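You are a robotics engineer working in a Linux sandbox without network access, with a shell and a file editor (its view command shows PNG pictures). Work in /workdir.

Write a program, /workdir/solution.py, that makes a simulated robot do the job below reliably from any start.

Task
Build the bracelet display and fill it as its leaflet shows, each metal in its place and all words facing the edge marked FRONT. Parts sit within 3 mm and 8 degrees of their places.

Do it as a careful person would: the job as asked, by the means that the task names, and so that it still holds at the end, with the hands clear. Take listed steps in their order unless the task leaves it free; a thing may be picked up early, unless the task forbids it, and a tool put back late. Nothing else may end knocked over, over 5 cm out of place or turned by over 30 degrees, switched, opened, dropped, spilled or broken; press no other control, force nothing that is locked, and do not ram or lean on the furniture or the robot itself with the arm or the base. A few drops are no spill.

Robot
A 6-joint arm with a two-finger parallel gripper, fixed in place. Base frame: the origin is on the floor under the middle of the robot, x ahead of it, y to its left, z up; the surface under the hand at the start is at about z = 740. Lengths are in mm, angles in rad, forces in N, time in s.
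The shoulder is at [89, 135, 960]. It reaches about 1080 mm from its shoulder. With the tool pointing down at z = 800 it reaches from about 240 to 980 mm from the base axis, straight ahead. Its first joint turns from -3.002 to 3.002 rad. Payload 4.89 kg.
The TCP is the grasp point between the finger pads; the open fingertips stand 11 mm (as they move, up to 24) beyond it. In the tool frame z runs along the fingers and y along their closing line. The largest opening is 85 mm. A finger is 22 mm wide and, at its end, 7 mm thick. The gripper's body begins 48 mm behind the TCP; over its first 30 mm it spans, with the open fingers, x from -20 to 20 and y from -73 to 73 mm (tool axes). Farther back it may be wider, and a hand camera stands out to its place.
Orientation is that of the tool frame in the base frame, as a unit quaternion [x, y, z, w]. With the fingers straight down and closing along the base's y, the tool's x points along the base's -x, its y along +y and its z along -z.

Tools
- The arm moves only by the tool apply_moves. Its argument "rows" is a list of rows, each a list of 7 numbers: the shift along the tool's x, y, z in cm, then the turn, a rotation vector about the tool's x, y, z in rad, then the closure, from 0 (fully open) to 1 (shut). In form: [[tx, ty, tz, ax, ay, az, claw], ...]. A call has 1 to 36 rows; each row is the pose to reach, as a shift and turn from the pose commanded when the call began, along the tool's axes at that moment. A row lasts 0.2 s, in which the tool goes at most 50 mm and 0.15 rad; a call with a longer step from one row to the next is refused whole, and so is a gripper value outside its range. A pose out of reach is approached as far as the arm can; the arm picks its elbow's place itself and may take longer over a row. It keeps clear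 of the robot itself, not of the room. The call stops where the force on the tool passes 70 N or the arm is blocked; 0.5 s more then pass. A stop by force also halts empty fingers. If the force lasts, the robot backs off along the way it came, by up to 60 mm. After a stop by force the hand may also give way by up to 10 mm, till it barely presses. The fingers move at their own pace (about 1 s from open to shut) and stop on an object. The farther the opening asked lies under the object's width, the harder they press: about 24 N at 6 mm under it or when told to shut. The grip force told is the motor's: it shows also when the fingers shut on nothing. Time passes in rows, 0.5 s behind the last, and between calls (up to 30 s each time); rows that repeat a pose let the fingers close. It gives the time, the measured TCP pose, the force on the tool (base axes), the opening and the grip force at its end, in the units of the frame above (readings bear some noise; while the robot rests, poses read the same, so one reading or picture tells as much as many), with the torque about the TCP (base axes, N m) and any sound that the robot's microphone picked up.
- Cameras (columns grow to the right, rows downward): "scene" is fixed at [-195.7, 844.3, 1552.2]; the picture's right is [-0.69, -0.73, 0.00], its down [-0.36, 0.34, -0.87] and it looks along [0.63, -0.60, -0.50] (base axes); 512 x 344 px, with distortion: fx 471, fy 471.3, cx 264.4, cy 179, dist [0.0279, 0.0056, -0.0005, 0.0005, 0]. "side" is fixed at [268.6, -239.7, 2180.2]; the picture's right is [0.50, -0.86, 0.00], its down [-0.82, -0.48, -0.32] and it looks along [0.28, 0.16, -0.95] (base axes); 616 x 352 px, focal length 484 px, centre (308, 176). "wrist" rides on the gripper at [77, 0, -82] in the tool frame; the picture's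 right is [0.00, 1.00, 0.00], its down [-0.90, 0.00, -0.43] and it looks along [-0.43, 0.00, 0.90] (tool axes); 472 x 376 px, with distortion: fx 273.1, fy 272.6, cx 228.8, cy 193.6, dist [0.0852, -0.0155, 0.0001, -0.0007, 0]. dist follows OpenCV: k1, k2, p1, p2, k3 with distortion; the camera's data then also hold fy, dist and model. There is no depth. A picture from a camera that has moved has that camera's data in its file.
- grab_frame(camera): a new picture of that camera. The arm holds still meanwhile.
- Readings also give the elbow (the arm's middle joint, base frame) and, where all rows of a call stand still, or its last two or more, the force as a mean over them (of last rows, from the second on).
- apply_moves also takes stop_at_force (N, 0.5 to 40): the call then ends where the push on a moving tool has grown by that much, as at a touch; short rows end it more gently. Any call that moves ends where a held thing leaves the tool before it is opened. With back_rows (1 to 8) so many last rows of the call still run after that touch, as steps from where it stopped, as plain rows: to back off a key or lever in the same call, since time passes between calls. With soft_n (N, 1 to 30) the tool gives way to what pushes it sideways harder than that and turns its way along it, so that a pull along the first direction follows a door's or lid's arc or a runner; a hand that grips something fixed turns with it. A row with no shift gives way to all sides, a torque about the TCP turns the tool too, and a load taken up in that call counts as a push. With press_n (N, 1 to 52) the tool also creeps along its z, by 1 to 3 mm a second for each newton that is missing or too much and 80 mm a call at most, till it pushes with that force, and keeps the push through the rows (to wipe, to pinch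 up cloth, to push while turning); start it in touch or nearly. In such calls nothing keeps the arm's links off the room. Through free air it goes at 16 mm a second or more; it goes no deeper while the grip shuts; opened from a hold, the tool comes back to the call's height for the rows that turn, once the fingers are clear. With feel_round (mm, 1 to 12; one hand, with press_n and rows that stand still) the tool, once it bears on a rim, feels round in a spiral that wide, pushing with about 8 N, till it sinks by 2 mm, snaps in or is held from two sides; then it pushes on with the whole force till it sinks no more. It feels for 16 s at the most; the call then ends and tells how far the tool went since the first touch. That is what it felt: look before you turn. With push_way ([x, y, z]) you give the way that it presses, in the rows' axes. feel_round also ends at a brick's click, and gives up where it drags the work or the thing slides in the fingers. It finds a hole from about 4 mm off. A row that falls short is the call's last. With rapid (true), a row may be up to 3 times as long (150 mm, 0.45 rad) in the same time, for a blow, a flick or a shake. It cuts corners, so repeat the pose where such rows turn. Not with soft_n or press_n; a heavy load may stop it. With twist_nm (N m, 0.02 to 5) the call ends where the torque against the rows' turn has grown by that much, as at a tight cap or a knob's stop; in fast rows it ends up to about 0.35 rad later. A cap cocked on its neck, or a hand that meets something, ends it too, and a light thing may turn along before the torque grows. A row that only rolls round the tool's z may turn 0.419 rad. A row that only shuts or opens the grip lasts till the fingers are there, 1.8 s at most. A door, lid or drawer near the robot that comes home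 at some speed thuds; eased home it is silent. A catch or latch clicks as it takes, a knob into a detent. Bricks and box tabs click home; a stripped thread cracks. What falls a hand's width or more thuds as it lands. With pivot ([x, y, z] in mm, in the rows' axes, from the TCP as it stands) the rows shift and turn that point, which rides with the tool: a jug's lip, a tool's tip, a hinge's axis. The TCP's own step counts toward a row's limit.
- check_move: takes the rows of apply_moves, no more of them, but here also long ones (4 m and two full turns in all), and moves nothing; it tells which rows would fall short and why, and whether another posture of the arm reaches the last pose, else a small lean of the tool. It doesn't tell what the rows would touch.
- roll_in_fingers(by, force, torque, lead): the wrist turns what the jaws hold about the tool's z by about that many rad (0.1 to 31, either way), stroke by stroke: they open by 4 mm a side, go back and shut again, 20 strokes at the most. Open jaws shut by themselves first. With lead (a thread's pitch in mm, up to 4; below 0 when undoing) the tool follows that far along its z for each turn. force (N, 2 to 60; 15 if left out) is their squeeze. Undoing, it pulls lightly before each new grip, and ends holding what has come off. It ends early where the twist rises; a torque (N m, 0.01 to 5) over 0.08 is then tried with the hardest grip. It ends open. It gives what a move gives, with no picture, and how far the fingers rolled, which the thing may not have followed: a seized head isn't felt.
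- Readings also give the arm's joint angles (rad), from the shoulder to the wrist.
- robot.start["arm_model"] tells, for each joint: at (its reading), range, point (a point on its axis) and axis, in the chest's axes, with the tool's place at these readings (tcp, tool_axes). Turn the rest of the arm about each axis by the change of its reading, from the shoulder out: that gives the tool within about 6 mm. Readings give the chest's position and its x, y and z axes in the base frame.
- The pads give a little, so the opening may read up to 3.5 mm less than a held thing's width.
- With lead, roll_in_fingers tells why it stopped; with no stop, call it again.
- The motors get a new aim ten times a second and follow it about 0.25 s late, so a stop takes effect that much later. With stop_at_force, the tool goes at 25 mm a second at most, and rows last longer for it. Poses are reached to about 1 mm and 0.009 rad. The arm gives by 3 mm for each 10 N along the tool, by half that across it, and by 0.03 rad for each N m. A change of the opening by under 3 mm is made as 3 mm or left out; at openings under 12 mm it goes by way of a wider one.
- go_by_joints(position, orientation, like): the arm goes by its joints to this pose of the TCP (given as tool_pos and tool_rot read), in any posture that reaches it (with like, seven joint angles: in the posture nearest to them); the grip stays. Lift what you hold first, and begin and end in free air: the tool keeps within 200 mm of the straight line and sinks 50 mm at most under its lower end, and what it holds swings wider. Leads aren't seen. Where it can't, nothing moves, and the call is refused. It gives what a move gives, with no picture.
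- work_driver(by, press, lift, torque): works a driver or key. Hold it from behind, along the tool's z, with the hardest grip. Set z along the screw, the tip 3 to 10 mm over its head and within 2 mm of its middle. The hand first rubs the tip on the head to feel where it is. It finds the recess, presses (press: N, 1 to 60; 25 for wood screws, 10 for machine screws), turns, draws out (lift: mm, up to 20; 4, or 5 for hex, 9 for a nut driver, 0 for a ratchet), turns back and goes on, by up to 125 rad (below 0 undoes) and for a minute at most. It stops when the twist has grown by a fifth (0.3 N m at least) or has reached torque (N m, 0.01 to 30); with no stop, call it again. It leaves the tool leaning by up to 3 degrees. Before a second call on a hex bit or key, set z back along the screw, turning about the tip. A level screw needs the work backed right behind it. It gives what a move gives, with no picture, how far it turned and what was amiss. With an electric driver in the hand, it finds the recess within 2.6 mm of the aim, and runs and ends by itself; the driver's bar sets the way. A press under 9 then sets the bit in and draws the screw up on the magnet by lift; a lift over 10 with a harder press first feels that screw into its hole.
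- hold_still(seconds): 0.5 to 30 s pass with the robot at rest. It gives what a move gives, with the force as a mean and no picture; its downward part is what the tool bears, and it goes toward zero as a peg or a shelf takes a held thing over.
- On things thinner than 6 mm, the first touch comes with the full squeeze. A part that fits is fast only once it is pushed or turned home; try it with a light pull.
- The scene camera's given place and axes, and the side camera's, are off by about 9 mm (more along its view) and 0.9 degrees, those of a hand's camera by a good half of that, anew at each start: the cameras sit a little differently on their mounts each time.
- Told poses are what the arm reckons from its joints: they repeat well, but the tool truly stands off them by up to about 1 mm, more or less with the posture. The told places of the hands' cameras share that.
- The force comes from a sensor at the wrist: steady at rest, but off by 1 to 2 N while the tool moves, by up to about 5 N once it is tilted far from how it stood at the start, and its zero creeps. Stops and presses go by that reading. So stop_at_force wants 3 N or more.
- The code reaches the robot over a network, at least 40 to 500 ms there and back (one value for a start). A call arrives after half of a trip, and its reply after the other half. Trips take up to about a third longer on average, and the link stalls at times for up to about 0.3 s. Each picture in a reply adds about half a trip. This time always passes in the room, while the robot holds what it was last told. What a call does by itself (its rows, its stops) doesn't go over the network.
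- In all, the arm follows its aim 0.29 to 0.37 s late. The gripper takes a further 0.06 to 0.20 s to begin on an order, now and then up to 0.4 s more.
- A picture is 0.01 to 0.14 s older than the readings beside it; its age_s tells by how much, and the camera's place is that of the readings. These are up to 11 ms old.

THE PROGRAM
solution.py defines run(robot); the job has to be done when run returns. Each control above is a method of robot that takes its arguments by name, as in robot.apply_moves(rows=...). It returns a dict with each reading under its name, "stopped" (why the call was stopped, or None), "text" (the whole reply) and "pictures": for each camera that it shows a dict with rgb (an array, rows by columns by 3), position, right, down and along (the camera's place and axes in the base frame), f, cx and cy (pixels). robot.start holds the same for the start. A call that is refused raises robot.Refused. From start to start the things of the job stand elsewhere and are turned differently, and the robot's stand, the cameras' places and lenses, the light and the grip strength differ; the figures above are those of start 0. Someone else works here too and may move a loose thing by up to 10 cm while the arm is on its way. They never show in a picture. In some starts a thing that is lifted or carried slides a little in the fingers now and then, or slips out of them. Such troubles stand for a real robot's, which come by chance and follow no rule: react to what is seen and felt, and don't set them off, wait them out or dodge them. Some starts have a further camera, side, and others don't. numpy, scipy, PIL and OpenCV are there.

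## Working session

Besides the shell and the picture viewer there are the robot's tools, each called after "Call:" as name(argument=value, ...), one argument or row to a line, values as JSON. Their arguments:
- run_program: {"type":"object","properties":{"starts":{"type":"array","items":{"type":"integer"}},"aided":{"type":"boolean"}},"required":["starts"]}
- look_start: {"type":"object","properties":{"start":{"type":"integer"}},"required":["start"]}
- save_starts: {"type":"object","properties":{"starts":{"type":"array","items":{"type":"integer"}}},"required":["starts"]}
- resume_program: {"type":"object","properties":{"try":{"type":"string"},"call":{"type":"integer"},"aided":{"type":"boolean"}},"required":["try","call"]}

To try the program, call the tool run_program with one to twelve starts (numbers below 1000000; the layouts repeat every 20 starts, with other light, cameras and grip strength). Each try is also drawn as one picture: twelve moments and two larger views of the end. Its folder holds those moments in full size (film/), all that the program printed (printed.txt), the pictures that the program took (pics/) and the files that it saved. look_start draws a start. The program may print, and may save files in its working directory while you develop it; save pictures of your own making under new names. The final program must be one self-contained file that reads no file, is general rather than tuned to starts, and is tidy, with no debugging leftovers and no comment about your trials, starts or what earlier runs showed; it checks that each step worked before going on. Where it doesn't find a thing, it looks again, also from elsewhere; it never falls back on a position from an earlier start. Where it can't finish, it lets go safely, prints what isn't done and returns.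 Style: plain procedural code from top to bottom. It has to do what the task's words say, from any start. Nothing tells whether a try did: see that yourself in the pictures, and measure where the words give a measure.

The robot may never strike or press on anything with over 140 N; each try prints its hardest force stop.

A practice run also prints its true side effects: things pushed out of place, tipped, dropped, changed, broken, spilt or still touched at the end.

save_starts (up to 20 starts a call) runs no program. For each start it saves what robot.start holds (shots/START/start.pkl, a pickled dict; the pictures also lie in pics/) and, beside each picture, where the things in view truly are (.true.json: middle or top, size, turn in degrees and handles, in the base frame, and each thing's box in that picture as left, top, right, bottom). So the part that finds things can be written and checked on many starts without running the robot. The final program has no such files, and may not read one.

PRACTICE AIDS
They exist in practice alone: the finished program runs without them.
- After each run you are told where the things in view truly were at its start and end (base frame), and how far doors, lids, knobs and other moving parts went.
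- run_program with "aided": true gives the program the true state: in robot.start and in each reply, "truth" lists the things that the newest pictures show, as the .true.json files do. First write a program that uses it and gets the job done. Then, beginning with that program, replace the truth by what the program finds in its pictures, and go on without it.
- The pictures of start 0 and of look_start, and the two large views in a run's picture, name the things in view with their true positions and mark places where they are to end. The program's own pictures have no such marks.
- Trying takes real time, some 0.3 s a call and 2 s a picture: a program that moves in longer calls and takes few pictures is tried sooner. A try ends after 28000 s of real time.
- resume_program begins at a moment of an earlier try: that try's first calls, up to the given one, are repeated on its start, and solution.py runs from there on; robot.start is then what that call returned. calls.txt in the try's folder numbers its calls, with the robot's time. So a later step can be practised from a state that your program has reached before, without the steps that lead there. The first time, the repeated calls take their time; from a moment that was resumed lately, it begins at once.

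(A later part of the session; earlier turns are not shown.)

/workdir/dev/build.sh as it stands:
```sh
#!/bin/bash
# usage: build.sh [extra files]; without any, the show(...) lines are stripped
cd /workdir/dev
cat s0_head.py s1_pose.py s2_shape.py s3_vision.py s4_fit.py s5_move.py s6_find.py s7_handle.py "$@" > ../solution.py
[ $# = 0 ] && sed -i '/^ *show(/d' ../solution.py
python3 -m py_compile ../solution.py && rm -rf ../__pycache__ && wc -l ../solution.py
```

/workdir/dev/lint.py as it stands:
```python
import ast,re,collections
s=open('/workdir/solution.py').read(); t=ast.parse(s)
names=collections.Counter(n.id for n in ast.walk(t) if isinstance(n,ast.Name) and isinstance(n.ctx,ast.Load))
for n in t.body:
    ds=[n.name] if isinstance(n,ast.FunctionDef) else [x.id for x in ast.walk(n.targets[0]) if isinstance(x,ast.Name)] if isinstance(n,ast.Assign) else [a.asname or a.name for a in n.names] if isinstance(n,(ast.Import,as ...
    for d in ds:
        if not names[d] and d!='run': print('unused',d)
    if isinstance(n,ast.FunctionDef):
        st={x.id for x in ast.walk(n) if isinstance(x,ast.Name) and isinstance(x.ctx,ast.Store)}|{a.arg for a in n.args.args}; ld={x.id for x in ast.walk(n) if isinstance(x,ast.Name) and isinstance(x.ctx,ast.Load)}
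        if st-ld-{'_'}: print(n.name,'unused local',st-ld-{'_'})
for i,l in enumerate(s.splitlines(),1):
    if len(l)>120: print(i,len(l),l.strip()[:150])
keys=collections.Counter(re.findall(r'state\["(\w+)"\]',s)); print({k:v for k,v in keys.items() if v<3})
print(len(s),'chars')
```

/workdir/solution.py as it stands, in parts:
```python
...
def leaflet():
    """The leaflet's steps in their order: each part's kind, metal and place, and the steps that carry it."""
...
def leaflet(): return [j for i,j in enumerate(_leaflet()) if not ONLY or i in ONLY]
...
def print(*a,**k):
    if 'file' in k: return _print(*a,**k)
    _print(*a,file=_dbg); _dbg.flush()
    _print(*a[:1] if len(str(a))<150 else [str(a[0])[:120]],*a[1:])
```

Call:
run_program(
  starts=[50,51,52,53,54,55,56,57,59,60,61,66],
)

```text
start 50: the program ran to its end; ended at 1762 s after 982 calls; force stops 0; side effects: none; picture: runs/037_start50/film.png
truly, at the start (base frame, mm): display plinth middle [470.0, 433.0, 749.0], turned -42.0 degrees; stepped side middle [316.0, 765.0, 815.0], turned 54.0 degrees; cuff former middle [672.0, 339.0, 761.0], turned -45.0 degrees; aluminium wide cuff middle [529.0, 132.0, 747.0], turned -101.0 degrees; stepped side middle [341.0, 799.0, 815.0], turned 54.0 degrees; cuff former middle [718.0, 277.0, 761.0], turned -56.0 degrees; brass wide cuff middle [611.0, 28.0, 747.0], turned 148.0 degrees; cuff former middle [829.0, 181.0, 761.0], turned -25.0 degrees; cuff former middle [893.0, 264.0, 761.0], turned 19.0 degrees; display step middle [250.0, 674.0, 766.0], turned -36.0 degrees; cuff former middle [758.0, 390.0, 761.0], turned 121.0 degrees; copper wide cuff middle [748.0, 161.0, 755.0], turned -45.0 degrees; display step middle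 [203.0, 610.0, 766.0], turned -36.0 degrees; cuff former middle [818.0, 305.0, 761.0], turned -48.0 degrees; aluminium wide cuff middle [591.0, 261.0, 755.0], turned 173.0 degrees; brass wide cuff middle [684.0, 225.0, 755.0], turned -45.0 degrees
truly, at the end (base frame, mm): display plinth middle [470.0, 433.0, 749.0], turned -42.0 degrees; stepped side middle [553.0, 357.0, 809.0], turned -42.0 degrees; cuff former middle [436.0, 495.0, 842.0], turned 137.0 degrees; aluminium wide cuff middle [381.0, 435.0, 800.0], turned -43.0 degrees; stepped side middle [387.0, 509.0, 809.0], turned -42.0 degrees; cuff former middle [536.0, 403.0, 842.0], turned 138.0 degrees; brass wide cuff middle [431.0, 389.0, 800.0], turned -41.0 degrees; cuff former middle [432.0, 391.0, 806.0], turned 137.0 degrees; cuff former middle [486.0, 449.0, 842.0], turned -43.0 degrees; display step middle [486.0, 449.0, 828.0], turned 138.0 degrees; cuff former middle [482.0, 345.0, 806.0], turned -42.0 degrees; copper wide cuff middle [481.0, 343.0, 800.0], turned -44.0 degrees; display step middle [432.0, 391.0, 792.0], turned 138.0 degrees; cuff former middle [382.0, 437.0, 806.0], turned 138.0 degrees; aluminium wide cuff middle [485.0, 448.0, 836.0], turned -42.0 degrees; brass wide cuff middle [534.0, 402.0, 836.0], turned -42.0 degrees
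The display is built and filled.
cpu 163

start 51: the program ran to its end; ended at 1532 s after 979 calls; force stops 0; side effects: none; picture: runs/037_start51/film.png
truly, at the start (base frame, mm): display plinth middle [575.0, 361.0, 749.0], turned 43.0 degrees; stepped side middle [406.0, 675.0, 815.0], turned 45.0 degrees; cuff former middle [721.0, 294.0, 761.0], turned -11.0 degrees; aluminium wide cuff middle [638.0, 34.0, 747.0], turned 25.0 degrees; stepped side middle [436.0, 705.0, 815.0], turned 45.0 degrees; cuff former middle [806.0, 205.0, 761.0], turned -45.0 degrees; brass wide cuff middle [706.0, 104.0, 755.0], turned -45.0 degrees; cuff former middle [870.0, 141.0, 761.0], turned -45.0 degrees; cuff former middle [928.0, 220.0, 761.0], turned -112.0 degrees; display step middle [327.0, 596.0, 766.0], turned -45.0 degrees; cuff former middle [795.0, 346.0, 761.0], turned 137.0 degrees; copper wide cuff middle [847.0, 66.0, 755.0], turned -114.0 degrees; display step middle [270.0, 539.0, 766.0], turned -45.0 degrees; cuff former middle [871.0, 274.0, 761.0], turned -75.0 degrees; aluminium wide cuff middle [639.0, 210.0, 755.0], turned 121.0 degrees; brass wide cuff middle [738.0, 151.0, 755.0], turned 135.0 degrees
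truly, at the end (base frame, mm): display plinth middle [575.0, 361.0, 749.0], turned 43.0 degrees; stepped side middle [658.0, 438.0, 809.0], turned 43.0 degrees; cuff former middle [609.0, 424.0, 842.0], turned -137.0 degrees; aluminium wide cuff middle [565.0, 271.0, 800.0], turned 43.0 degrees; stepped side middle [492.0, 284.0, 809.0], turned 43.0 degrees; cuff former middle [510.0, 332.0, 842.0], turned -137.0 degrees; brass wide cuff middle [616.0, 316.0, 800.0], turned 43.0 degrees; cuff former middle [663.0, 364.0, 806.0], turned -137.0 degrees; cuff former middle [564.0, 272.0, 806.0], turned -137.0 degrees; display step middle [560.0, 378.0, 828.0], turned -137.0 degrees; cuff former middle [560.0, 378.0, 842.0], turned 43.0 degrees; copper wide cuff middle [664.0, 363.0, 800.0], turned 42.0 degrees; display step middle [614.0, 318.0, 792.0], turned -137.0 degrees; cuff former middle [614.0, 318.0, 806.0], turned -137.0 degrees; aluminium wide cuff middle [561.0, 376.0, 836.0], turned 45.0 degrees; brass wide cuff middle [611.0, 422.0, 836.0], turned 44.0 degrees
The display is built and filled.
cpu 168

start 52: the program ran to its end; ended at 1543 s after 989 calls; force stops 0; side effects: none; picture: runs/037_start52/film.png
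truly, at the start (base frame, mm): display plinth middle [522.0, 420.0, 749.0], turned -35.0 degrees; stepped side middle [337.0, 734.0, 815.0], turned 54.0 degrees; cuff former middle [707.0, 304.0, 761.0], turned -45.0 degrees; aluminium wide cuff middle [607.0, 204.0, 755.0], turned -45.0 degrees; stepped side middle [362.0, 769.0, 815.0], turned 54.0 degrees; cuff former middle [771.0, 240.0, 761.0], turned -45.0 degrees; brass wide cuff middle [490.0, 190.0, 747.0], turned 72.0 degrees; cuff former middle [747.0, 13.0, 759.0], turned -151.0 degrees; cuff former middle [915.0, 255.0, 759.0], turned 9.0 degrees; display step middle [273.0, 643.0, 766.0], turned -36.0 degrees; cuff former middle [757.0, 354.0, 761.0], turned -45.0 degrees; copper wide cuff middle [783.0, 126.0, 755.0], turned -45.0 degrees; display step middle [226.0, 578.0, 766.0], turned -36.0 degrees; cuff former middle [882.0, 145.0, 759.0], turned -12.0 degrees; aluminium wide cuff middle [656.0, 253.0, 755.0], turned -45.0 degrees; brass wide cuff middle [720.0, 189.0, 755.0], turned -45.0 degrees
truly, at the end (base frame, mm): display plinth middle [521.0, 420.0, 749.0], turned -36.0 degrees; stepped side middle [614.0, 354.0, 809.0], turned -35.0 degrees; cuff former middle [544.0, 334.0, 806.0], turned 145.0 degrees; aluminium wide cuff middle [432.0, 410.0, 800.0], turned -35.0 degrees; stepped side middle [430.0, 486.0, 809.0], turned -36.0 degrees; cuff former middle [488.0, 373.0, 806.0], turned 145.0 degrees; brass wide cuff middle [487.0, 371.0, 800.0], turned -35.0 degrees; cuff former middle [591.0, 399.0, 842.0], turned 144.0 degrees; cuff former middle [481.0, 478.0, 842.0], turned 144.0 degrees; display step middle [536.0, 438.0, 828.0], turned 145.0 degrees; cuff former middle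 [433.0, 412.0, 806.0], turned 145.0 degrees; copper wide cuff middle [543.0, 331.0, 800.0], turned -36.0 degrees; display step middle [489.0, 373.0, 792.0], turned 145.0 degrees; cuff former middle [536.0, 439.0, 842.0], turned 144.0 degrees; aluminium wide cuff middle [534.0, 437.0, 836.0], turned -35.0 degrees; brass wide cuff middle [590.0, 397.0, 836.0], turned -36.0 degrees
The display is built and filled.
cpu 160

start 53: the program ran to its end; ended at 1556 s after 989 calls; force stops 0; side effects: none; picture: runs/037_start53/film.png
truly, at the start (base frame, mm): display plinth middle [556.0, 460.0, 749.0], turned -39.0 degrees; stepped side middle [408.0, 741.0, 815.0], turned 45.0 degrees; cuff former middle [723.0, 356.0, 761.0], turned -118.0 degrees; aluminium wide cuff middle [571.0, 120.0, 747.0], turned 160.0 degrees; stepped side middle [437.0, 770.0, 815.0], turned 45.0 degrees; cuff former middle [779.0, 298.0, 761.0], turned 97.0 degrees; brass wide cuff middle [706.0, 175.0, 755.0], turned -45.0 degrees; cuff former middle [870.0, 212.0, 761.0], turned -45.0 degrees; cuff former middle [960.0, 222.0, 758.0], turned -173.0 degrees; display step middle [329.0, 661.0, 766.0], turned -45.0 degrees; cuff former middle [792.0, 389.0, 761.0], turned -45.0 degrees; copper wide cuff middle [819.0, 161.0, 755.0], turned -45.0 degrees; display step middle [272.0, 605.0, 766.0], turned -45.0 degrees; cuff former middle [856.0, 325.0, 761.0], turned -45.0 degrees; aluminium wide cuff middle [666.0, 240.0, 755.0], turned 66.0 degrees; brass wide cuff middle [755.0, 225.0, 755.0], turned -45.0 degrees
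truly, at the end (base frame, mm): display plinth middle [556.0, 461.0, 749.0], turned -39.0 degrees; stepped side middle [644.0, 389.0, 809.0], turned -39.0 degrees; cuff former middle [571.0, 478.0, 842.0], turned 141.0 degrees; aluminium wide cuff middle [569.0, 476.0, 836.0], turned -39.0 degrees; stepped side middle [469.0, 532.0, 809.0], turned -40.0 degrees; cuff former middle [518.0, 520.0, 842.0], turned -39.0 degrees; brass wide cuff middle [519.0, 414.0, 800.0], turned -39.0 degrees; cuff former middle [468.0, 459.0, 806.0], turned 140.0 degrees; cuff former middle [623.0, 434.0, 842.0], turned 140.0 degrees; display step middle [571.0, 478.0, 828.0], turned 141.0 degrees; cuff former middle [521.0, 416.0, 806.0], turned 140.0 degrees; copper wide cuff middle [572.0, 372.0, 800.0], turned -39.0 degrees; display step middle [520.0, 416.0, 792.0], turned 141.0 degrees; cuff former middle [573.0, 373.0, 806.0], turned 140.0 degrees; aluminium wide cuff middle [467.0, 458.0, 800.0], turned -39.0 degrees; brass wide cuff middle [622.0, 432.0, 836.0], turned -40.0 degrees
The display is built and filled.
cpu 152

start 54: the program ran to its end; ended at 1854 s after 994 calls; force stops 0; side effects: none; picture: runs/037_start54/film.png
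truly, at the start (base frame, mm): display plinth middle [488.0, 460.0, 749.0], turned -45.0 degrees; stepped side middle [344.0, 732.0, 815.0], turned 46.0 degrees; cuff former middle [672.0, 339.0, 761.0], turned -45.0 degrees; aluminium wide cuff middle [534.0, 247.0, 754.0], turned 16.0 degrees; stepped side middle [373.0, 763.0, 815.0], turned 46.0 degrees; cuff former middle [735.0, 276.0, 761.0], turned -45.0 degrees; brass wide cuff middle [513.0, 117.0, 747.0], turned 94.0 degrees; cuff former middle [799.0, 212.0, 761.0], turned -45.0 degrees; cuff former middle [872.0, 279.0, 761.0], turned 67.0 degrees; display step middle [267.0, 651.0, 766.0], turned -44.0 degrees; cuff former middle [710.0, 406.0, 761.0], turned -150.0 degrees; copper wide cuff middle [748.0, 161.0, 755.0], turned -45.0 degrees; display step middle [212.0, 593.0, 766.0], turned -44.0 degrees; cuff former middle [785.0, 325.0, 761.0], turned -45.0 degrees; aluminium wide cuff middle [590.0, 316.0, 755.0], turned -146.0 degrees; brass wide cuff middle [684.0, 225.0, 755.0], turned -45.0 degrees
truly, at the end (base frame, mm): display plinth middle [488.0, 459.0, 749.0], turned -45.0 degrees; stepped side middle [567.0, 379.0, 809.0], turned -45.0 degrees; cuff former middle [398.0, 467.0, 806.0], turned 135.0 degrees; aluminium wide cuff middle [501.0, 475.0, 836.0], turned -49.0 degrees; stepped side middle [408.0, 540.0, 809.0], turned -45.0 degrees; cuff former middle [495.0, 370.0, 806.0], turned 135.0 degrees; brass wide cuff middle [445.0, 417.0, 800.0], turned -44.0 degrees; cuff former middle [551.0, 428.0, 842.0], turned 135.0 degrees; cuff former middle [503.0, 476.0, 842.0], turned -45.0 degrees; display step middle [503.0, 476.0, 828.0], turned 135.0 degrees; cuff former middle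 [447.0, 419.0, 806.0], turned 135.0 degrees; copper wide cuff middle [493.0, 369.0, 800.0], turned -46.0 degrees; display step middle [446.0, 419.0, 792.0], turned 135.0 degrees; cuff former middle [455.0, 524.0, 842.0], turned 135.0 degrees; aluminium wide cuff middle [396.0, 466.0, 800.0], turned -46.0 degrees; brass wide cuff middle [549.0, 426.0, 836.0], turned -45.0 degrees
The display is built and filled.
cpu 156

start 55: the program ran to its end; ended at 2205 s after 1202 calls; force stops 0; side effects: none; picture: runs/037_start55/film.png
truly, at the start (base frame, mm): display plinth middle [661.0, -20.0, 749.0], turned -94.0 degrees; stepped side middle [765.0, 289.0, 815.0], turned 3.0 degrees; cuff former middle [721.0, -211.0, 761.0], turned -27.0 degrees; aluminium wide cuff middle [460.0, -399.0, 747.0], turned 149.0 degrees; stepped side middle [807.0, 291.0, 815.0], turned 3.0 degrees; cuff former middle [707.0, -291.0, 761.0], turned -81.0 degrees; brass wide cuff middle [573.0, -325.0, 755.0], turned -90.0 degrees; cuff former middle [715.0, -415.0, 761.0], turned -90.0 degrees; cuff former middle [804.0, -407.0, 761.0], turned 147.0 degrees; display step middle [653.0, 282.0, 766.0], turned -87.0 degrees; cuff former middle [809.0, -199.0, 761.0], turned -75.0 degrees; copper wide cuff middle [623.0, -432.0, 755.0], turned -170.0 degrees; display step middle [573.0, 278.0, 766.0], turned -87.0 degrees; cuff former middle [778.0, -302.0, 761.0], turned -171.0 degrees; aluminium wide cuff middle [582.0, -212.0, 755.0], turned 144.0 degrees; brass wide cuff middle [643.0, -325.0, 755.0], turned -90.0 degrees
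truly, at the end (base frame, mm): display plinth middle [661.0, -21.0, 749.0], turned -94.0 degrees; stepped side middle [653.0, -133.0, 809.0], turned -94.0 degrees; cuff former middle [678.0, -89.0, 842.0], turned -94.0 degrees; aluminium wide cuff middle [607.0, 52.0, 800.0], turned -94.0 degrees; stepped side middle [669.0, 92.0, 809.0], turned -94.0 degrees; cuff former middle [688.0, 47.0, 842.0], turned 85.0 degrees; brass wide cuff middle [677.0, -88.0, 836.0], turned -99.0 degrees; cuff former middle [609.0, 52.0, 806.0], turned 86.0 degrees; cuff former middle [603.0, -15.0, 806.0], turned 86.0 degrees; display step middle [683.0, -21.0, 828.0], turned 86.0 degrees; cuff former middle [683.0, -22.0, 842.0], turned 85.0 degrees; copper wide cuff middle [686.0, 47.0, 836.0], turned -95.0 degrees; display step middle [603.0, -15.0, 792.0], turned 86.0 degrees; cuff former middle [598.0, -83.0, 806.0], turned 86.0 degrees; aluminium wide cuff middle [682.0, -21.0, 836.0], turned -94.0 degrees; brass wide cuff middle [601.0, -15.0, 800.0], turned -94.0 degrees
The former slipped out of the fingers.
The cuff slipped out of the fingers.
The display is built and filled.
cpu 437

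start 56: the program ran to its end; ended at 1971 s after 1092 calls; force stops 0; side effects: none; picture: runs/037_start56/film.png
truly, at the start (base frame, mm): display plinth middle [521.0, 415.0, 749.0], turned -130.0 degrees; stepped side middle [389.0, 688.0, 815.0], turned 48.0 degrees; cuff former middle [723.0, 296.0, 761.0], turned -45.0 degrees; aluminium wide cuff middle [547.0, 184.0, 752.0], turned -155.0 degrees; stepped side middle [417.0, 719.0, 815.0], turned 48.0 degrees; cuff former middle [771.0, 240.0, 761.0], turned -45.0 degrees; brass wide cuff middle [670.0, 140.0, 755.0], turned -45.0 degrees; cuff former middle [834.0, 177.0, 761.0], turned -45.0 degrees; cuff former middle [922.0, 230.0, 761.0], turned -80.0 degrees; display step middle [314.0, 605.0, 766.0], turned -42.0 degrees; cuff former middle [740.0, 377.0, 761.0], turned -34.0 degrees; copper wide cuff middle [783.0, 126.0, 755.0], turned -45.0 degrees; display step middle [261.0, 545.0, 766.0], turned -42.0 degrees; cuff former middle [829.0, 346.0, 759.0], turned 66.0 degrees; aluminium wide cuff middle [656.0, 253.0, 755.0], turned -45.0 degrees; brass wide cuff middle [720.0, 189.0, 755.0], turned -45.0 degrees
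truly, at the end (base frame, mm): display plinth middle [521.0, 416.0, 749.0], turned -130.0 degrees; stepped side middle [448.0, 329.0, 809.0], turned -130.0 degrees; cuff former middle [521.0, 505.0, 806.0], turned -130.0 degrees; aluminium wide cuff middle [536.0, 402.0, 836.0], turned -129.0 degrees; stepped side middle [594.0, 501.0, 809.0], turned -130.0 degrees; cuff former middle [477.0, 453.0, 806.0], turned -130.0 degrees; brass wide cuff middle [476.0, 454.0, 800.0], turned -130.0 degrees; cuff former middle [582.0, 452.0, 842.0], turned -131.0 degrees; cuff former middle [538.0, 401.0, 842.0], turned -130.0 degrees; display step middle [538.0, 401.0, 828.0], turned -131.0 degrees; cuff former middle [433.0, 401.0, 806.0], turned -130.0 degrees; copper wide cuff middle [582.0, 453.0, 836.0], turned -133.0 degrees; display step middle [477.0, 453.0, 792.0], turned -130.0 degrees; cuff former middle [493.0, 349.0, 842.0], turned 49.0 degrees; aluminium wide cuff middle [519.0, 506.0, 800.0], turned -128.0 degrees; brass wide cuff middle [492.0, 351.0, 836.0], turned -131.0 degrees
The cuff slipped out of the fingers.
The display is built and filled.
cpu 237

start 57: the program ran to its end; ended at 1964 s after 1180 calls; force stops 0; side effects: none; picture: runs/037_start57/film.png
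truly, at the start (base frame, mm): display plinth middle [537.0, 334.0, 749.0], turned -138.0 degrees; stepped side middle [435.0, 643.0, 815.0], turned 55.0 degrees; cuff former middle [743.0, 269.0, 761.0], turned -45.0 degrees; aluminium wide cuff middle [559.0, 72.0, 747.0], turned -24.0 degrees; stepped side middle [459.0, 677.0, 815.0], turned 55.0 degrees; cuff former middle [806.0, 205.0, 761.0], turned -45.0 degrees; brass wide cuff middle [621.0, 185.0, 755.0], turned 37.0 degrees; cuff former middle [907.0, 98.0, 758.0], turned -3.0 degrees; cuff former middle [951.0, 169.0, 761.0], turned -113.0 degrees; display step middle [371.0, 551.0, 766.0], turned -35.0 degrees; cuff former middle [778.0, 339.0, 761.0], turned 112.0 degrees; copper wide cuff middle [810.0, 50.0, 755.0], turned 76.0 degrees; display step middle [325.0, 485.0, 766.0], turned -35.0 degrees; cuff former middle [856.0, 254.0, 761.0], turned -45.0 degrees; aluminium wide cuff middle [692.0, 218.0, 755.0], turned -45.0 degrees; brass wide cuff middle [755.0, 154.0, 755.0], turned -45.0 degrees
truly, at the end (base frame, mm): display plinth middle [537.0, 334.0, 749.0], turned -138.0 degrees; stepped side middle [453.0, 258.0, 809.0], turned -138.0 degrees; cuff former middle [552.0, 316.0, 842.0], turned -138.0 degrees; aluminium wide cuff middle [548.0, 423.0, 800.0], turned -137.0 degrees; stepped side middle [622.0, 409.0, 809.0], turned -138.0 degrees; cuff former middle [499.0, 377.0, 806.0], turned -138.0 degrees; brass wide cuff middle [498.0, 377.0, 800.0], turned -137.0 degrees; cuff former middle [501.0, 271.0, 842.0], turned 42.0 degrees; cuff former middle [603.0, 362.0, 842.0], turned -140.0 degrees; display step middle [552.0, 316.0, 828.0], turned -138.0 degrees; cuff former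 middle [549.0, 422.0, 806.0], turned 42.0 degrees; copper wide cuff middle [447.0, 334.0, 800.0], turned -139.0 degrees; display step middle [499.0, 376.0, 792.0], turned -138.0 degrees; cuff former middle [448.0, 331.0, 806.0], turned -138.0 degrees; aluminium wide cuff middle [550.0, 318.0, 836.0], turned -138.0 degrees; brass wide cuff middle [499.0, 274.0, 836.0], turned -137.0 degrees
The display is built and filled.
cpu 170

start 59: the program ran to its end; ended at 2964 s after 1417 calls; force stops 0; side effects: none; picture: runs/037_start59/film.png
truly, at the start (base frame, mm): display plinth middle [392.0, 523.0, 749.0], turned -39.0 degrees; stepped side middle [263.0, 820.0, 815.0], turned 46.0 degrees; cuff former middle [592.0, 431.0, 761.0], turned -10.0 degrees; aluminium wide cuff middle [373.0, 278.0, 747.0], turned -109.0 degrees; stepped side middle [293.0, 850.0, 815.0], turned 46.0 degrees; cuff former middle [665.0, 346.0, 761.0], turned -45.0 degrees; brass wide cuff middle [535.0, 106.0, 747.0], turned -16.0 degrees; cuff former middle [728.0, 283.0, 761.0], turned -45.0 degrees; cuff former middle [804.0, 305.0, 761.0], turned 170.0 degrees; display step middle [186.0, 739.0, 766.0], turned -44.0 degrees; cuff former middle [632.0, 516.0, 759.0], turned 45.0 degrees; copper wide cuff middle [644.0, 165.0, 755.0], turned 54.0 degrees; display step middle [130.0, 681.0, 766.0], turned -44.0 degrees; cuff former middle [714.0, 396.0, 761.0], turned -45.0 degrees; aluminium wide cuff middle [550.0, 359.0, 755.0], turned -45.0 degrees; brass wide cuff middle [614.0, 295.0, 755.0], turned -45.0 degrees
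truly, at the end (base frame, mm): display plinth middle [392.0, 523.0, 749.0], turned -39.0 degrees; stepped side middle [481.0, 452.0, 809.0], turned -39.0 degrees; cuff former middle [408.0, 541.0, 842.0], turned -39.0 degrees; aluminium wide cuff middle [407.0, 540.0, 836.0], turned -40.0 degrees; stepped side middle [305.0, 595.0, 809.0], turned -39.0 degrees; cuff former middle [357.0, 479.0, 806.0], turned 141.0 degrees; brass wide cuff middle [459.0, 496.0, 836.0], turned -37.0 degrees; cuff former middle [304.0, 522.0, 806.0], turned -39.0 degrees; cuff former middle [356.0, 584.0, 842.0], turned 141.0 degrees; display step middle [408.0, 541.0, 828.0], turned 141.0 degrees; cuff former middle [460.0, 498.0, 842.0], turned -39.0 degrees; copper wide cuff middle [354.0, 583.0, 836.0], turned -41.0 degrees; display step middle [357.0, 479.0, 792.0], turned -39.0 degrees; cuff former middle [410.0, 436.0, 806.0], turned 141.0 degrees; aluminium wide cuff middle [303.0, 521.0, 800.0], turned -39.0 degrees; brass wide cuff middle [356.0, 478.0, 800.0], turned -34.0 degrees
The step slipped out of the fingers.
The cuff slipped out of the fingers.
The cuff slipped out of the fingers.
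The display is built and filled.
cpu 701

start 60: the program ran to its end; ended at 2060 s after 1136 calls; force stops 0; side effects: none; picture: runs/037_start60/film.png
truly, at the start (base frame, mm): display plinth middle [667.0, -17.0, 749.0], turned -169.0 degrees; stepped side middle [758.0, 305.0, 815.0], turned -8.0 degrees; cuff former middle [715.0, -235.0, 761.0], turned -90.0 degrees; aluminium wide cuff middle [573.0, -235.0, 755.0], turned -90.0 degrees; stepped side middle [799.0, 299.0, 815.0], turned -8.0 degrees; cuff former middle [715.0, -325.0, 761.0], turned -90.0 degrees; brass wide cuff middle [563.0, -359.0, 755.0], turned -123.0 degrees; cuff former middle [720.0, -432.0, 761.0], turned 9.0 degrees; cuff former middle [813.0, -447.0, 761.0], turned -25.0 degrees; display step middle [647.0, 319.0, 766.0], turned -98.0 degrees; cuff former middle [785.0, -235.0, 761.0], turned -90.0 degrees; copper wide cuff middle [643.0, -415.0, 755.0], turned -90.0 degrees; display step middle [567.0, 330.0, 766.0], turned -98.0 degrees; cuff former middle [785.0, -325.0, 761.0], turned -90.0 degrees; aluminium wide cuff middle [643.0, -235.0, 755.0], turned -90.0 degrees; brass wide cuff middle [643.0, -325.0, 755.0], turned -90.0 degrees
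truly, at the end (base frame, mm): display plinth middle [667.0, -17.0, 749.0], turned -169.0 degrees; stepped side middle [778.0, 4.0, 809.0], turned -169.0 degrees; cuff former middle [723.0, 52.0, 806.0], turned -169.0 degrees; aluminium wide cuff middle [671.0, -37.0, 836.0], turned -169.0 degrees; stepped side middle [556.0, -38.0, 809.0], turned -169.0 degrees; cuff former middle [605.0, -51.0, 842.0], turned -170.0 degrees; brass wide cuff middle [604.0, -50.0, 836.0], turned -168.0 degrees; cuff former middle [656.0, 39.0, 806.0], turned 11.0 degrees; cuff former middle [589.0, 27.0, 806.0], turned 11.0 degrees; display step middle [672.0, -39.0, 828.0], turned -169.0 degrees; cuff former middle [738.0, -27.0, 842.0], turned -170.0 degrees; copper wide cuff middle [739.0, -25.0, 836.0], turned -170.0 degrees; display step middle [656.0, 39.0, 792.0], turned -169.0 degrees; cuff former middle [672.0, -39.0, 842.0], turned -169.0 degrees; aluminium wide cuff middle [723.0, 53.0, 800.0], turned -168.0 degrees; brass wide cuff middle [656.0, 42.0, 800.0], turned -171.0 degrees
The step slipped out of the fingers.
The former slipped out of the fingers.
The display is built and filled.
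cpu 445

start 61: the program ran to its end; ended at 2173 s after 1104 calls; force stops 0; side effects: none; picture: runs/037_start61/film.png
truly, at the start (base frame, mm): display plinth middle [478.0, 462.0, 749.0], turned -41.0 degrees; stepped side middle [302.0, 773.0, 815.0], turned 45.0 degrees; cuff former middle [672.0, 339.0, 761.0], turned -45.0 degrees; aluminium wide cuff middle [444.0, 242.0, 747.0], turned -13.0 degrees; stepped side middle [332.0, 802.0, 815.0], turned 45.0 degrees; cuff former middle [735.0, 276.0, 761.0], turned -45.0 degrees; brass wide cuff middle [558.0, 221.0, 755.0], turned 122.0 degrees; cuff former middle [818.0, 241.0, 761.0], turned -68.0 degrees; cuff former middle [914.0, 269.0, 758.0], turned 55.0 degrees; display step middle [223.0, 694.0, 766.0], turned -45.0 degrees; cuff former middle [703.0, 403.0, 761.0], turned 24.0 degrees; copper wide cuff middle [630.0, 5.0, 747.0], turned -53.0 degrees; display step middle [166.0, 638.0, 766.0], turned -45.0 degrees; cuff former middle [785.0, 171.0, 761.0], turned 123.0 degrees; aluminium wide cuff middle [601.0, 317.0, 755.0], turned -126.0 degrees; brass wide cuff middle [660.0, 166.0, 755.0], turned 80.0 degrees
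truly, at the end (base frame, mm): display plinth middle [478.0, 462.0, 749.0], turned -41.0 degrees; stepped side middle [564.0, 388.0, 809.0], turned -41.0 degrees; cuff former middle [493.0, 480.0, 842.0], turned 139.0 degrees; aluminium wide cuff middle [387.0, 463.0, 800.0], turned -39.0 degrees; stepped side middle [393.0, 536.0, 809.0], turned -41.0 degrees; cuff former middle [389.0, 464.0, 806.0], turned 139.0 degrees; brass wide cuff middle [544.0, 434.0, 836.0], turned -37.0 degrees; cuff former middle [442.0, 525.0, 842.0], turned 139.0 degrees; cuff former middle [544.0, 435.0, 842.0], turned -41.0 degrees; display step middle [493.0, 480.0, 828.0], turned 139.0 degrees; cuff former middle [491.0, 374.0, 806.0], turned -40.0 degrees; copper wide cuff middle [441.0, 524.0, 836.0], turned -43.0 degrees; display step middle [440.0, 419.0, 792.0], turned 139.0 degrees; cuff former middle [440.0, 420.0, 806.0], turned -40.0 degrees; aluminium wide cuff middle [493.0, 479.0, 836.0], turned -39.0 degrees; brass wide cuff middle [439.0, 419.0, 800.0], turned -42.0 degrees
The cuff slipped out of the fingers.
The display is built and filled.
cpu 239

start 66: the program ran to its end; ended at 1538 s after 1028 calls; force stops 0; side effects: none; picture: runs/037_start66/film.png
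truly, at the start (base frame, mm): display plinth middle [664.0, -102.0, 749.0], turned 8.0 degrees; stepped side middle [759.0, 190.0, 815.0], turned -5.0 degrees; cuff former middle [715.0, -335.0, 761.0], turned -90.0 degrees; aluminium wide cuff middle [450.0, -318.0, 747.0], turned 34.0 degrees; stepped side middle [801.0, 186.0, 815.0], turned -5.0 degrees; cuff former middle [715.0, -425.0, 761.0], turned -90.0 degrees; brass wide cuff middle [572.0, -391.0, 755.0], turned 24.0 degrees; cuff former middle [715.0, -515.0, 761.0], turned -90.0 degrees; cuff former middle [785.0, -515.0, 761.0], turned -90.0 degrees; display step middle [647.0, 198.0, 766.0], turned -95.0 degrees; cuff former middle [798.0, -350.0, 761.0], turned 103.0 degrees; copper wide cuff middle [594.0, -530.0, 755.0], turned -80.0 degrees; display step middle [567.0, 205.0, 766.0], turned -95.0 degrees; cuff former middle [785.0, -425.0, 761.0], turned -90.0 degrees; aluminium wide cuff middle [642.0, -319.0, 755.0], turned 172.0 degrees; brass wide cuff middle [643.0, -425.0, 755.0], turned -90.0 degrees
truly, at the end (base frame, mm): display plinth middle [664.0, -102.0, 749.0], turned 8.0 degrees; stepped side middle [775.0, -85.0, 809.0], turned 8.0 degrees; cuff former middle [728.0, -70.0, 842.0], turned -171.0 degrees; aluminium wide cuff middle [605.0, -171.0, 800.0], turned 8.0 degrees; stepped side middle [552.0, -118.0, 809.0], turned 8.0 degrees; cuff former middle [594.0, -90.0, 842.0], turned -171.0 degrees; brass wide cuff middle [672.0, -160.0, 800.0], turned 7.0 degrees; cuff former middle [672.0, -158.0, 806.0], turned -172.0 degrees; cuff former middle [605.0, -169.0, 806.0], turned -172.0 degrees; display step middle [661.0, -79.0, 828.0], turned -172.0 degrees; cuff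 former middle [661.0, -80.0, 842.0], turned 9.0 degrees; copper wide cuff middle [594.0, -91.0, 836.0], turned 6.0 degrees; display step middle [672.0, -159.0, 792.0], turned -172.0 degrees; cuff former middle [740.0, -149.0, 806.0], turned -171.0 degrees; aluminium wide cuff middle [662.0, -82.0, 836.0], turned 9.0 degrees; brass wide cuff middle [728.0, -72.0, 836.0], turned 9.0 degrees
The display is built and filled.
cpu 162
```

```bash
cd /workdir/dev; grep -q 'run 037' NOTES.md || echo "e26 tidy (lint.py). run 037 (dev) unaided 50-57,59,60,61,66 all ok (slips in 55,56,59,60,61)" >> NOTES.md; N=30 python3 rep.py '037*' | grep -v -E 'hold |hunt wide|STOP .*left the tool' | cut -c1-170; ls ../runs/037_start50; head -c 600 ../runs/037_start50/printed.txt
```

```text
037_start50 The display is built and filled. cpu 163 | max mm 1.8 deg 2.6 | retries {}
     36 left side: down 0 0 True slide 0.0 d -0.3 -0.2 11.4 | 0.2 -0.2 0.0
037_start51 The display is built and filled. cpu 168 | max mm 1.4 deg 2.8 | retries {'right f lower': 2}
037_start52 The display is built and filled. cpu 160 | max mm 1.9 deg 1.2 | retries {}
     190 copper cuff left f upper: down 0 0 True slide 0.0 d -1.1 -0.1 9.2 | 0.2 -0.4 0.1
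037_start53 The display is built and filled. cpu 152 | max mm 1.3 deg 1.5 | retries {}
037_start54 The display is built and filled. cpu 156 | max mm 1.7 deg 3.9 | retries {}
     26 right side: down 0 0 True slide -0.0 d 0.8 -0.4 11.3 | -0.2 0.2 0.0
     147 aluminium cuff middle f upper: down 0 0 True slide 0.0 d -0.5 0.1 9.1 | 0.2 0.1 0.0
037_start55 The display is built and filled. cpu 437 | max mm 1.6 deg 4.4 | retries {'right f upper': 3, 'aluminium cuff left f lower': 2}
     47 lower: down 0 0 True slide 0.4 d 0.3 0.5 3.0 | 0.1 0.2 0.0
      right f upper: The former slipped out of the fingers.
     131 right f upper: hunt 0.68 504.9 -64.7 739.8 | -21.1 0.8 0.5
     152 right f upper: hunt 0.66 480.0 -4.1 740.0 | 160.8 -0.9 0.2
      aluminium cuff left f lower: The cuff slipped out of the fingers.
     182 aluminium cuff left f lower: hunt 0.70 507.3 -57.4 740.3 | -77.4 -0.1 0.2
037_start56 The display is built and filled. cpu 237 | max mm 2.0 deg 3.0 | retries {'copper cuff right f lower': 2}
      copper cuff right f lower: The cuff slipped out of the fingers.
     181 copper cuff right f lower: display 0.24 d -1.0 -0.5 0.0 | -0.0 -0.0 0.0
     185 copper cuff right f lower: hunt 0.70 611.4 27.1 740.0 | -99.0 -0.1 -0.6
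     215 copper cuff left f upper: down 0 0 True slide 0.0 d -0.2 -0.5 10.8 | 0.0 0.2 -0.0
037_start57 The display is built and filled. cpu 170 | max mm 2.2 deg 3.0 | retries {'copper cuff left f upper': 3}
     157 brass cuff middle f lower: down 0 0 True slide 0.0 d 1.1 -0.3 10.5 | 0.0 0.1 0.1
     190 copper cuff left f upper: down 0 0 True slide 0.0 d -0.0 -0.1 10.5 | 0.2 -0.2 0.1
     192 copper cuff left f upper: placed False d 1.9 1.8 0.1 | -4.5 -0.0 -0.0
     201 copper cuff left f upper: placed False d 1.0 2.4 0.1 | -4.2 -0.0 -0.0
     209 copper cuff left f upper: down 0 0 True slide 0.9 d -0.6 0.4 10.0 | -0.0 -0.1 0.1
     214 copper cuff left f upper: placed False d 0.0 2.5 0.1 | -4.5 0.0 -0.0
     223 copper cuff left f upper: placed False d 0.2 2.7 -0.2 | -4.7 -0.0 0.0
037_start59 The display is built and filled. cpu 701 | max mm 1.9 deg 5.2 | retries {'lower': 3, 'aluminium cuff left f lower': 2, 'copper cuff right f lower': 2, 'copper
      lower: The step slipped out of the fingers.
     62 lower: hunt 0.52 196.0 488.6 739.6 | 140.5 -0.1 1.5
     139 left f upper: down 0 0 True slide 1.7 d -0.3 0.0 3.7 | 0.1 -0.4 -0.1
      aluminium cuff left f lower: The cuff slipped out of the fingers.
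     178 aluminium cuff left f lower: hunt 0.50 561.0 371.1 748.5 | -55.9 -0.6 -1.0
     219 brass cuff middle f lower: down 0 0 True slide -0.0 d -0.1 0.2 11.0 | 0.1 -0.1 -0.2
     230 brass cuff right f upper: down 0 0 True slide 0.3 d -0.0 -0.2 10.8 | -0.1 -0.1 0.1
     243 copper cuff right f lower: placed False d -0.7 0.3 2.4 | -0.4 -0.4 -1.0
      copper cuff left f upper: The cuff slipped out of the fingers.
     263 copper cuff left f upper: display 0.00 d -0.0 0.0 -0.0 | -0.0 0.0 0.0
     267 copper cuff left f upper: hunt 0.23 863.4 441.6 765.3 | 32.7 60.9 1.0
     283 copper cuff left f upper: hunt 0.39 541.3 56.3 763.9 | -45.3 6.2 90.1
037_start60 The display is built and filled. cpu 445 | max mm 1.3 deg 2.7 | retries {'lower': 2, 'left f lower': 2}
      lower: The step slipped out of the fingers.
     53 lower: hunt 0.56 567.6 329.6 759.2 | 40.6 -9.1 1.0
      left f lower: The former slipped out of the fingers.
     94 left f lower: hunt 0.80 711.9 -244.5 769.7 | 99.3 0.0 179.5
     228 copper cuff left f upper: down 0 0 True slide 0.0 d -0.2 -0.7 9.8 | 0.3 -0.5 -0.1
037_start61 The display is built and filled. cpu 239 | max mm 1.8 deg 3.5 | retries {'middle f upper': 2, 'copper cuff left f upper': 2}
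     26 right side: down 0 0 True slide -0.9 d 0.3 -0.5 9.9 | -0.2 0.2 0.3
     27 right side: down 0 0 True slide -1.0 d 0.2 -0.0 3.0 | 0.1 0.6 -0.1
     177 brass cuff right f upper: down 0 0 True slide 0.0 d -0.1 0.2 10.0 | -0.1 -0.2 0.2
      copper cuff left f upper: The cuff slipped out of the fingers.
     200 copper cuff left f upper: display 0.00 d -0.0 0.0 0.0 | -0.0 0.0 -0.0
     204 copper cuff left f upper: hunt 0.64 635.1 12.4 740.0 | -52.9 0.4 -1.1
037_start66 The display is built and filled. cpu 162 | max mm 1.5 deg 2.1 | retries {'right f upper': 2, 'brass cuff middle f lower': 2}
     36 left side: down 0 0 True slide 0.0 d -0.2 0.2 10.6 | 0.2 0.2 -0.3
     166 brass cuff middle f lower: down 0 0 True slide 0.0 d 0.6 -0.1 10.2 | -0.2 0.1 0.3
     168 brass cuff middle f lower: placed False d 0.9 -0.1 -0.0 | -1.5 -3.4 -5.5
     218 sign: down 0 0 True slide 0.0 d 0.4 0.3 5.4 | -0.1 -0.1 -0.1
calls.txt
dbg.txt
film
film.png
log00.pkl
log01.pkl
log02.pkl
log03.pkl
log04.pkl
pics
printed.txt
snaps.pkl
solution.py
state.pkl
trace.txt
The display is built and filled.
cpu 163
```

```bash
cd /workdir/dev; sed -n '/copper cuff on the left/,$p' ../runs/037_start57/dbg.txt | grep -v -E 'metals|refit board' | cut -c1-110 | awk 'NR<=14 || /==|placed|down|hold|final.*(copper|upper)|way|twist/' | head -70; grep -A9 '== left former of the upper' ../runs/037_start57/dbg.txt | tail -2;  grep -A16 '== left former of the upper' ../runs/037_start57/dbg.txt | grep placed
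```

```text
[181] == copper cuff on the left former of the upper step 721.2 8.1 744.5 | 65.9 -7.4 -2.5
[183]   display 0.60 d -0.2 -0.3 0.0 | 0.1 0.0 -0.0
[183]   refit former 0.60 d 0.1 0.0 -0.0 | -0.4 -0.0 -0.0
[185]   refit cuff 0.76 d 0.3 -0.3 0.2 | 0.2 -0.6 -0.6
[185]   grasp merit 2.9 room 4.4 w 57 0.0 0.0 22.3 | -54.0 0.0 0.0
[186]   refit cuff 0.73 d 0.1 0.0 -0.1 | 0.4 -0.1 -0.1
[187]   hold 0.70 55.9 -0.1 -0.1 0.5 | 1.1 -0.0 0.2
[188]   hold 0.78 55.9 0.0 0.1 -0.0 | -0.6 -0.0 -0.2
[189]   hold 0.72 55.9 -0.0 -0.0 -0.0 | -0.2 0.0 -0.0
[190]   hold 0.76 55.9 -0.0 -0.0 -0.0 | 0.1 -0.0 0.1
[190]   down 0 0 True slide 0.0 d -0.0 -0.1 10.5 | 0.2 -0.2 0.1
[192]   display 0.67 d -0.0 -0.2 -0.2 | 0.1 0.0 -0.0
[192]   refit cuff 0.61 d -0.0 0.1 0.0 | -1.2 -0.0 -0.0
[192]   placed False d 1.9 1.8 0.1 | -4.5 -0.0 -0.0
[196] == copper cuff on the left former of the upper step 602.0 361.7 829.5 | -142.2 0.0 -0.0
[201]   way up 0 2.59 2.20
[201]   placed False d 1.0 2.4 0.1 | -4.2 -0.0 -0.0
[207]   hold 0.12 55.1 -0.0 0.3 0.0 | 1.6 -0.0 0.5
[208]   hold 0.71 55.1 0.1 0.2 -0.4 | -0.3 -0.0 -0.4
[209]   hold 0.78 55.1 0.4 0.2 -0.9 | 0.6 -0.7 -0.3
[209]   down 0 0 True slide 0.9 d -0.6 0.4 10.0 | -0.0 -0.1 0.1
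[214]   way up 0 2.62 2.21
[214]   placed False d 0.0 2.5 0.1 | -4.5 0.0 -0.0
[218] == copper cuff on the left former of the upper step 602.8 362.1 829.9 | -142.4 0.0 -0.0
[223]   way up 0 2.63 2.24
[223]   placed False d 0.2 2.7 -0.2 | -4.7 -0.0 0.0
[229]   hold 0.16 55.1 -0.0 0.3 0.0 | 0.6 -0.0 1.0
[230]   hold 0.70 55.1 0.1 0.1 -0.7 | 0.3 -0.0 -1.0
[231]   hold 0.75 55.1 0.1 0.1 -0.8 | 0.1 -0.0 -0.9
[231]   down 0 0 True slide 0.8 d 0.0 0.1 0.3 | -0.3 -0.0 0.1
[236]   way up 0 2.58 2.14
[236]   placed True d -0.6 0.9 0.1 | -1.5 -0.0 -0.0
[236] == sign 406.9 604.0 751.5 | -35.0 -0.0 -0.9
[242]   hold 0.40 4.1 0.0 -0.1 0.0 | -0.0 0.0 0.0
[243]   hold 0.26 4.1 -0.0 0.1 0.0 | 0.0 0.0 -0.0
[244]   hold 0.25 4.1 -0.0 0.1 0.0 | 0.0 0.0 -0.0
[244]   down 0 0 True slide -0.0 d -0.4 0.7 -0.1 | -0.1 -0.0 0.1
[246]   placed True d -0.6 1.6 -0.1 | 0.1 0.0 -0.0
[250]   final copper cuff on the left former of the upper step True d -0.1 0.6 0.2 | -2.1 -0.1 0.0
[250]   final copper cuff on the right former of the lower step True d -0.6 -0.2 0.8 | -1.6 0.9 -1.3
[250]   final brass cuff on the right former of the upper step True d 0.2 -0.3 0.5 | 0.3 0.1 0.1
[250]   final aluminium cuff on the middle former of the upper step True d 0.5 0.9 1.1 | 0.0 1.2 0.9
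[101]   hold 0.55 39.7 0.0 0.1 0.0 | -0.2 -0.0 -0.1
[102]   hold 0.47 39.7 0.0 0.1 -0.0 | -0.2 0.0 -0.0
[104]   placed True d 1.4 1.7 -0.2 | -0.2 0.0 0.0
```

```bash
cd /workdir/dev; mkdir -p old/final1; cp s*.py old/final1/; ./build.sh; python3 lint.py; cd ..; grep -n -i -E 'show\(|pickle|open\(|debug|trial|truth|start [0-9]|TODO|print\(' solution.py; grep -n -E '^\s*#' solution.py | grep -v -e '------' | cut -c1-130; python3 -c "
import importlib.util as u; s=u.spec_from_file_location('s','/workdir/solution.py'); m=u.module_from_spec(s); s.loader.exec_module(m); print([j['name'] for j in m.leaflet()][9:])"; rm -rf __pycache__; md5sum solution.py; cp solution.py dev/old/final1/solution.py
```

```text
1966 ../solution.py
{'claw': 2, 'tool_in_camera': 2, 'plinth_red': 2, 'front_views': 2}
95353 chars
779:        print(f"A move was refused: {refusal}")
786:            print(f"The {part['kind']} slipped out of the fingers.")
1966:    print("Not done: " + "; ".join(missing) if missing else "The display is built and filled.")
24:# What is known of the robot and of the things on the table.
89:# A shape holds points on a part's edges, boxes that fill the part, and points to keep clear of.
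90:# An edge point is a row of: place, direction, the two faces' normals, the two faces' extents.
623:# The hand frame is the tool frame turned upright: z up, y along the closing line, the camera at -x.
885:# The heights over the table at which each kind is laid out.
887:# The ways in which a part can be put down on level ground, upright first. A step is laid flat from its end.
892:# The pitches and rolls at which a fallen part is looked for.
899:# The heights over the table on which it may have come to rest.
901:# Up to which turn, and in which steps.
903:# The turns that put a part upside down where it is.
907:# The agreement from which on a part counts as found.
909:# Points inside those kinds of parts that have a colour of their own.
913:# How the viewpoints are moved from one survey of the table to the next.
915:# How each metal tints what it mirrors.
917:# What is stamped on the cuffs of each metal.
1479:# How far a part goes down from first meeting its carrier until it is home.
1481:# How a held part may have moved, in the hand's frame: hardly, by sliding, or by sliding and tipping.
1485:# By how much a slip has to agree better to be believed.
1600:# Offsets along and across the hand at which a part is tried again where it lands on a rim.
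['right former of the upper step', 'aluminium cuff on the left former of the lower step', 'aluminium cuff on the middle former of the upper step', 'brass cuff on the middle former of the lower step', 'brass cuff on the right former of the upper step', 'copper cuff on the right former of the lower step', 'copper cuff on the left former of the upper step', 'sign']
2f6adb8c80bf918e858563a828b317d0  solution.py
```

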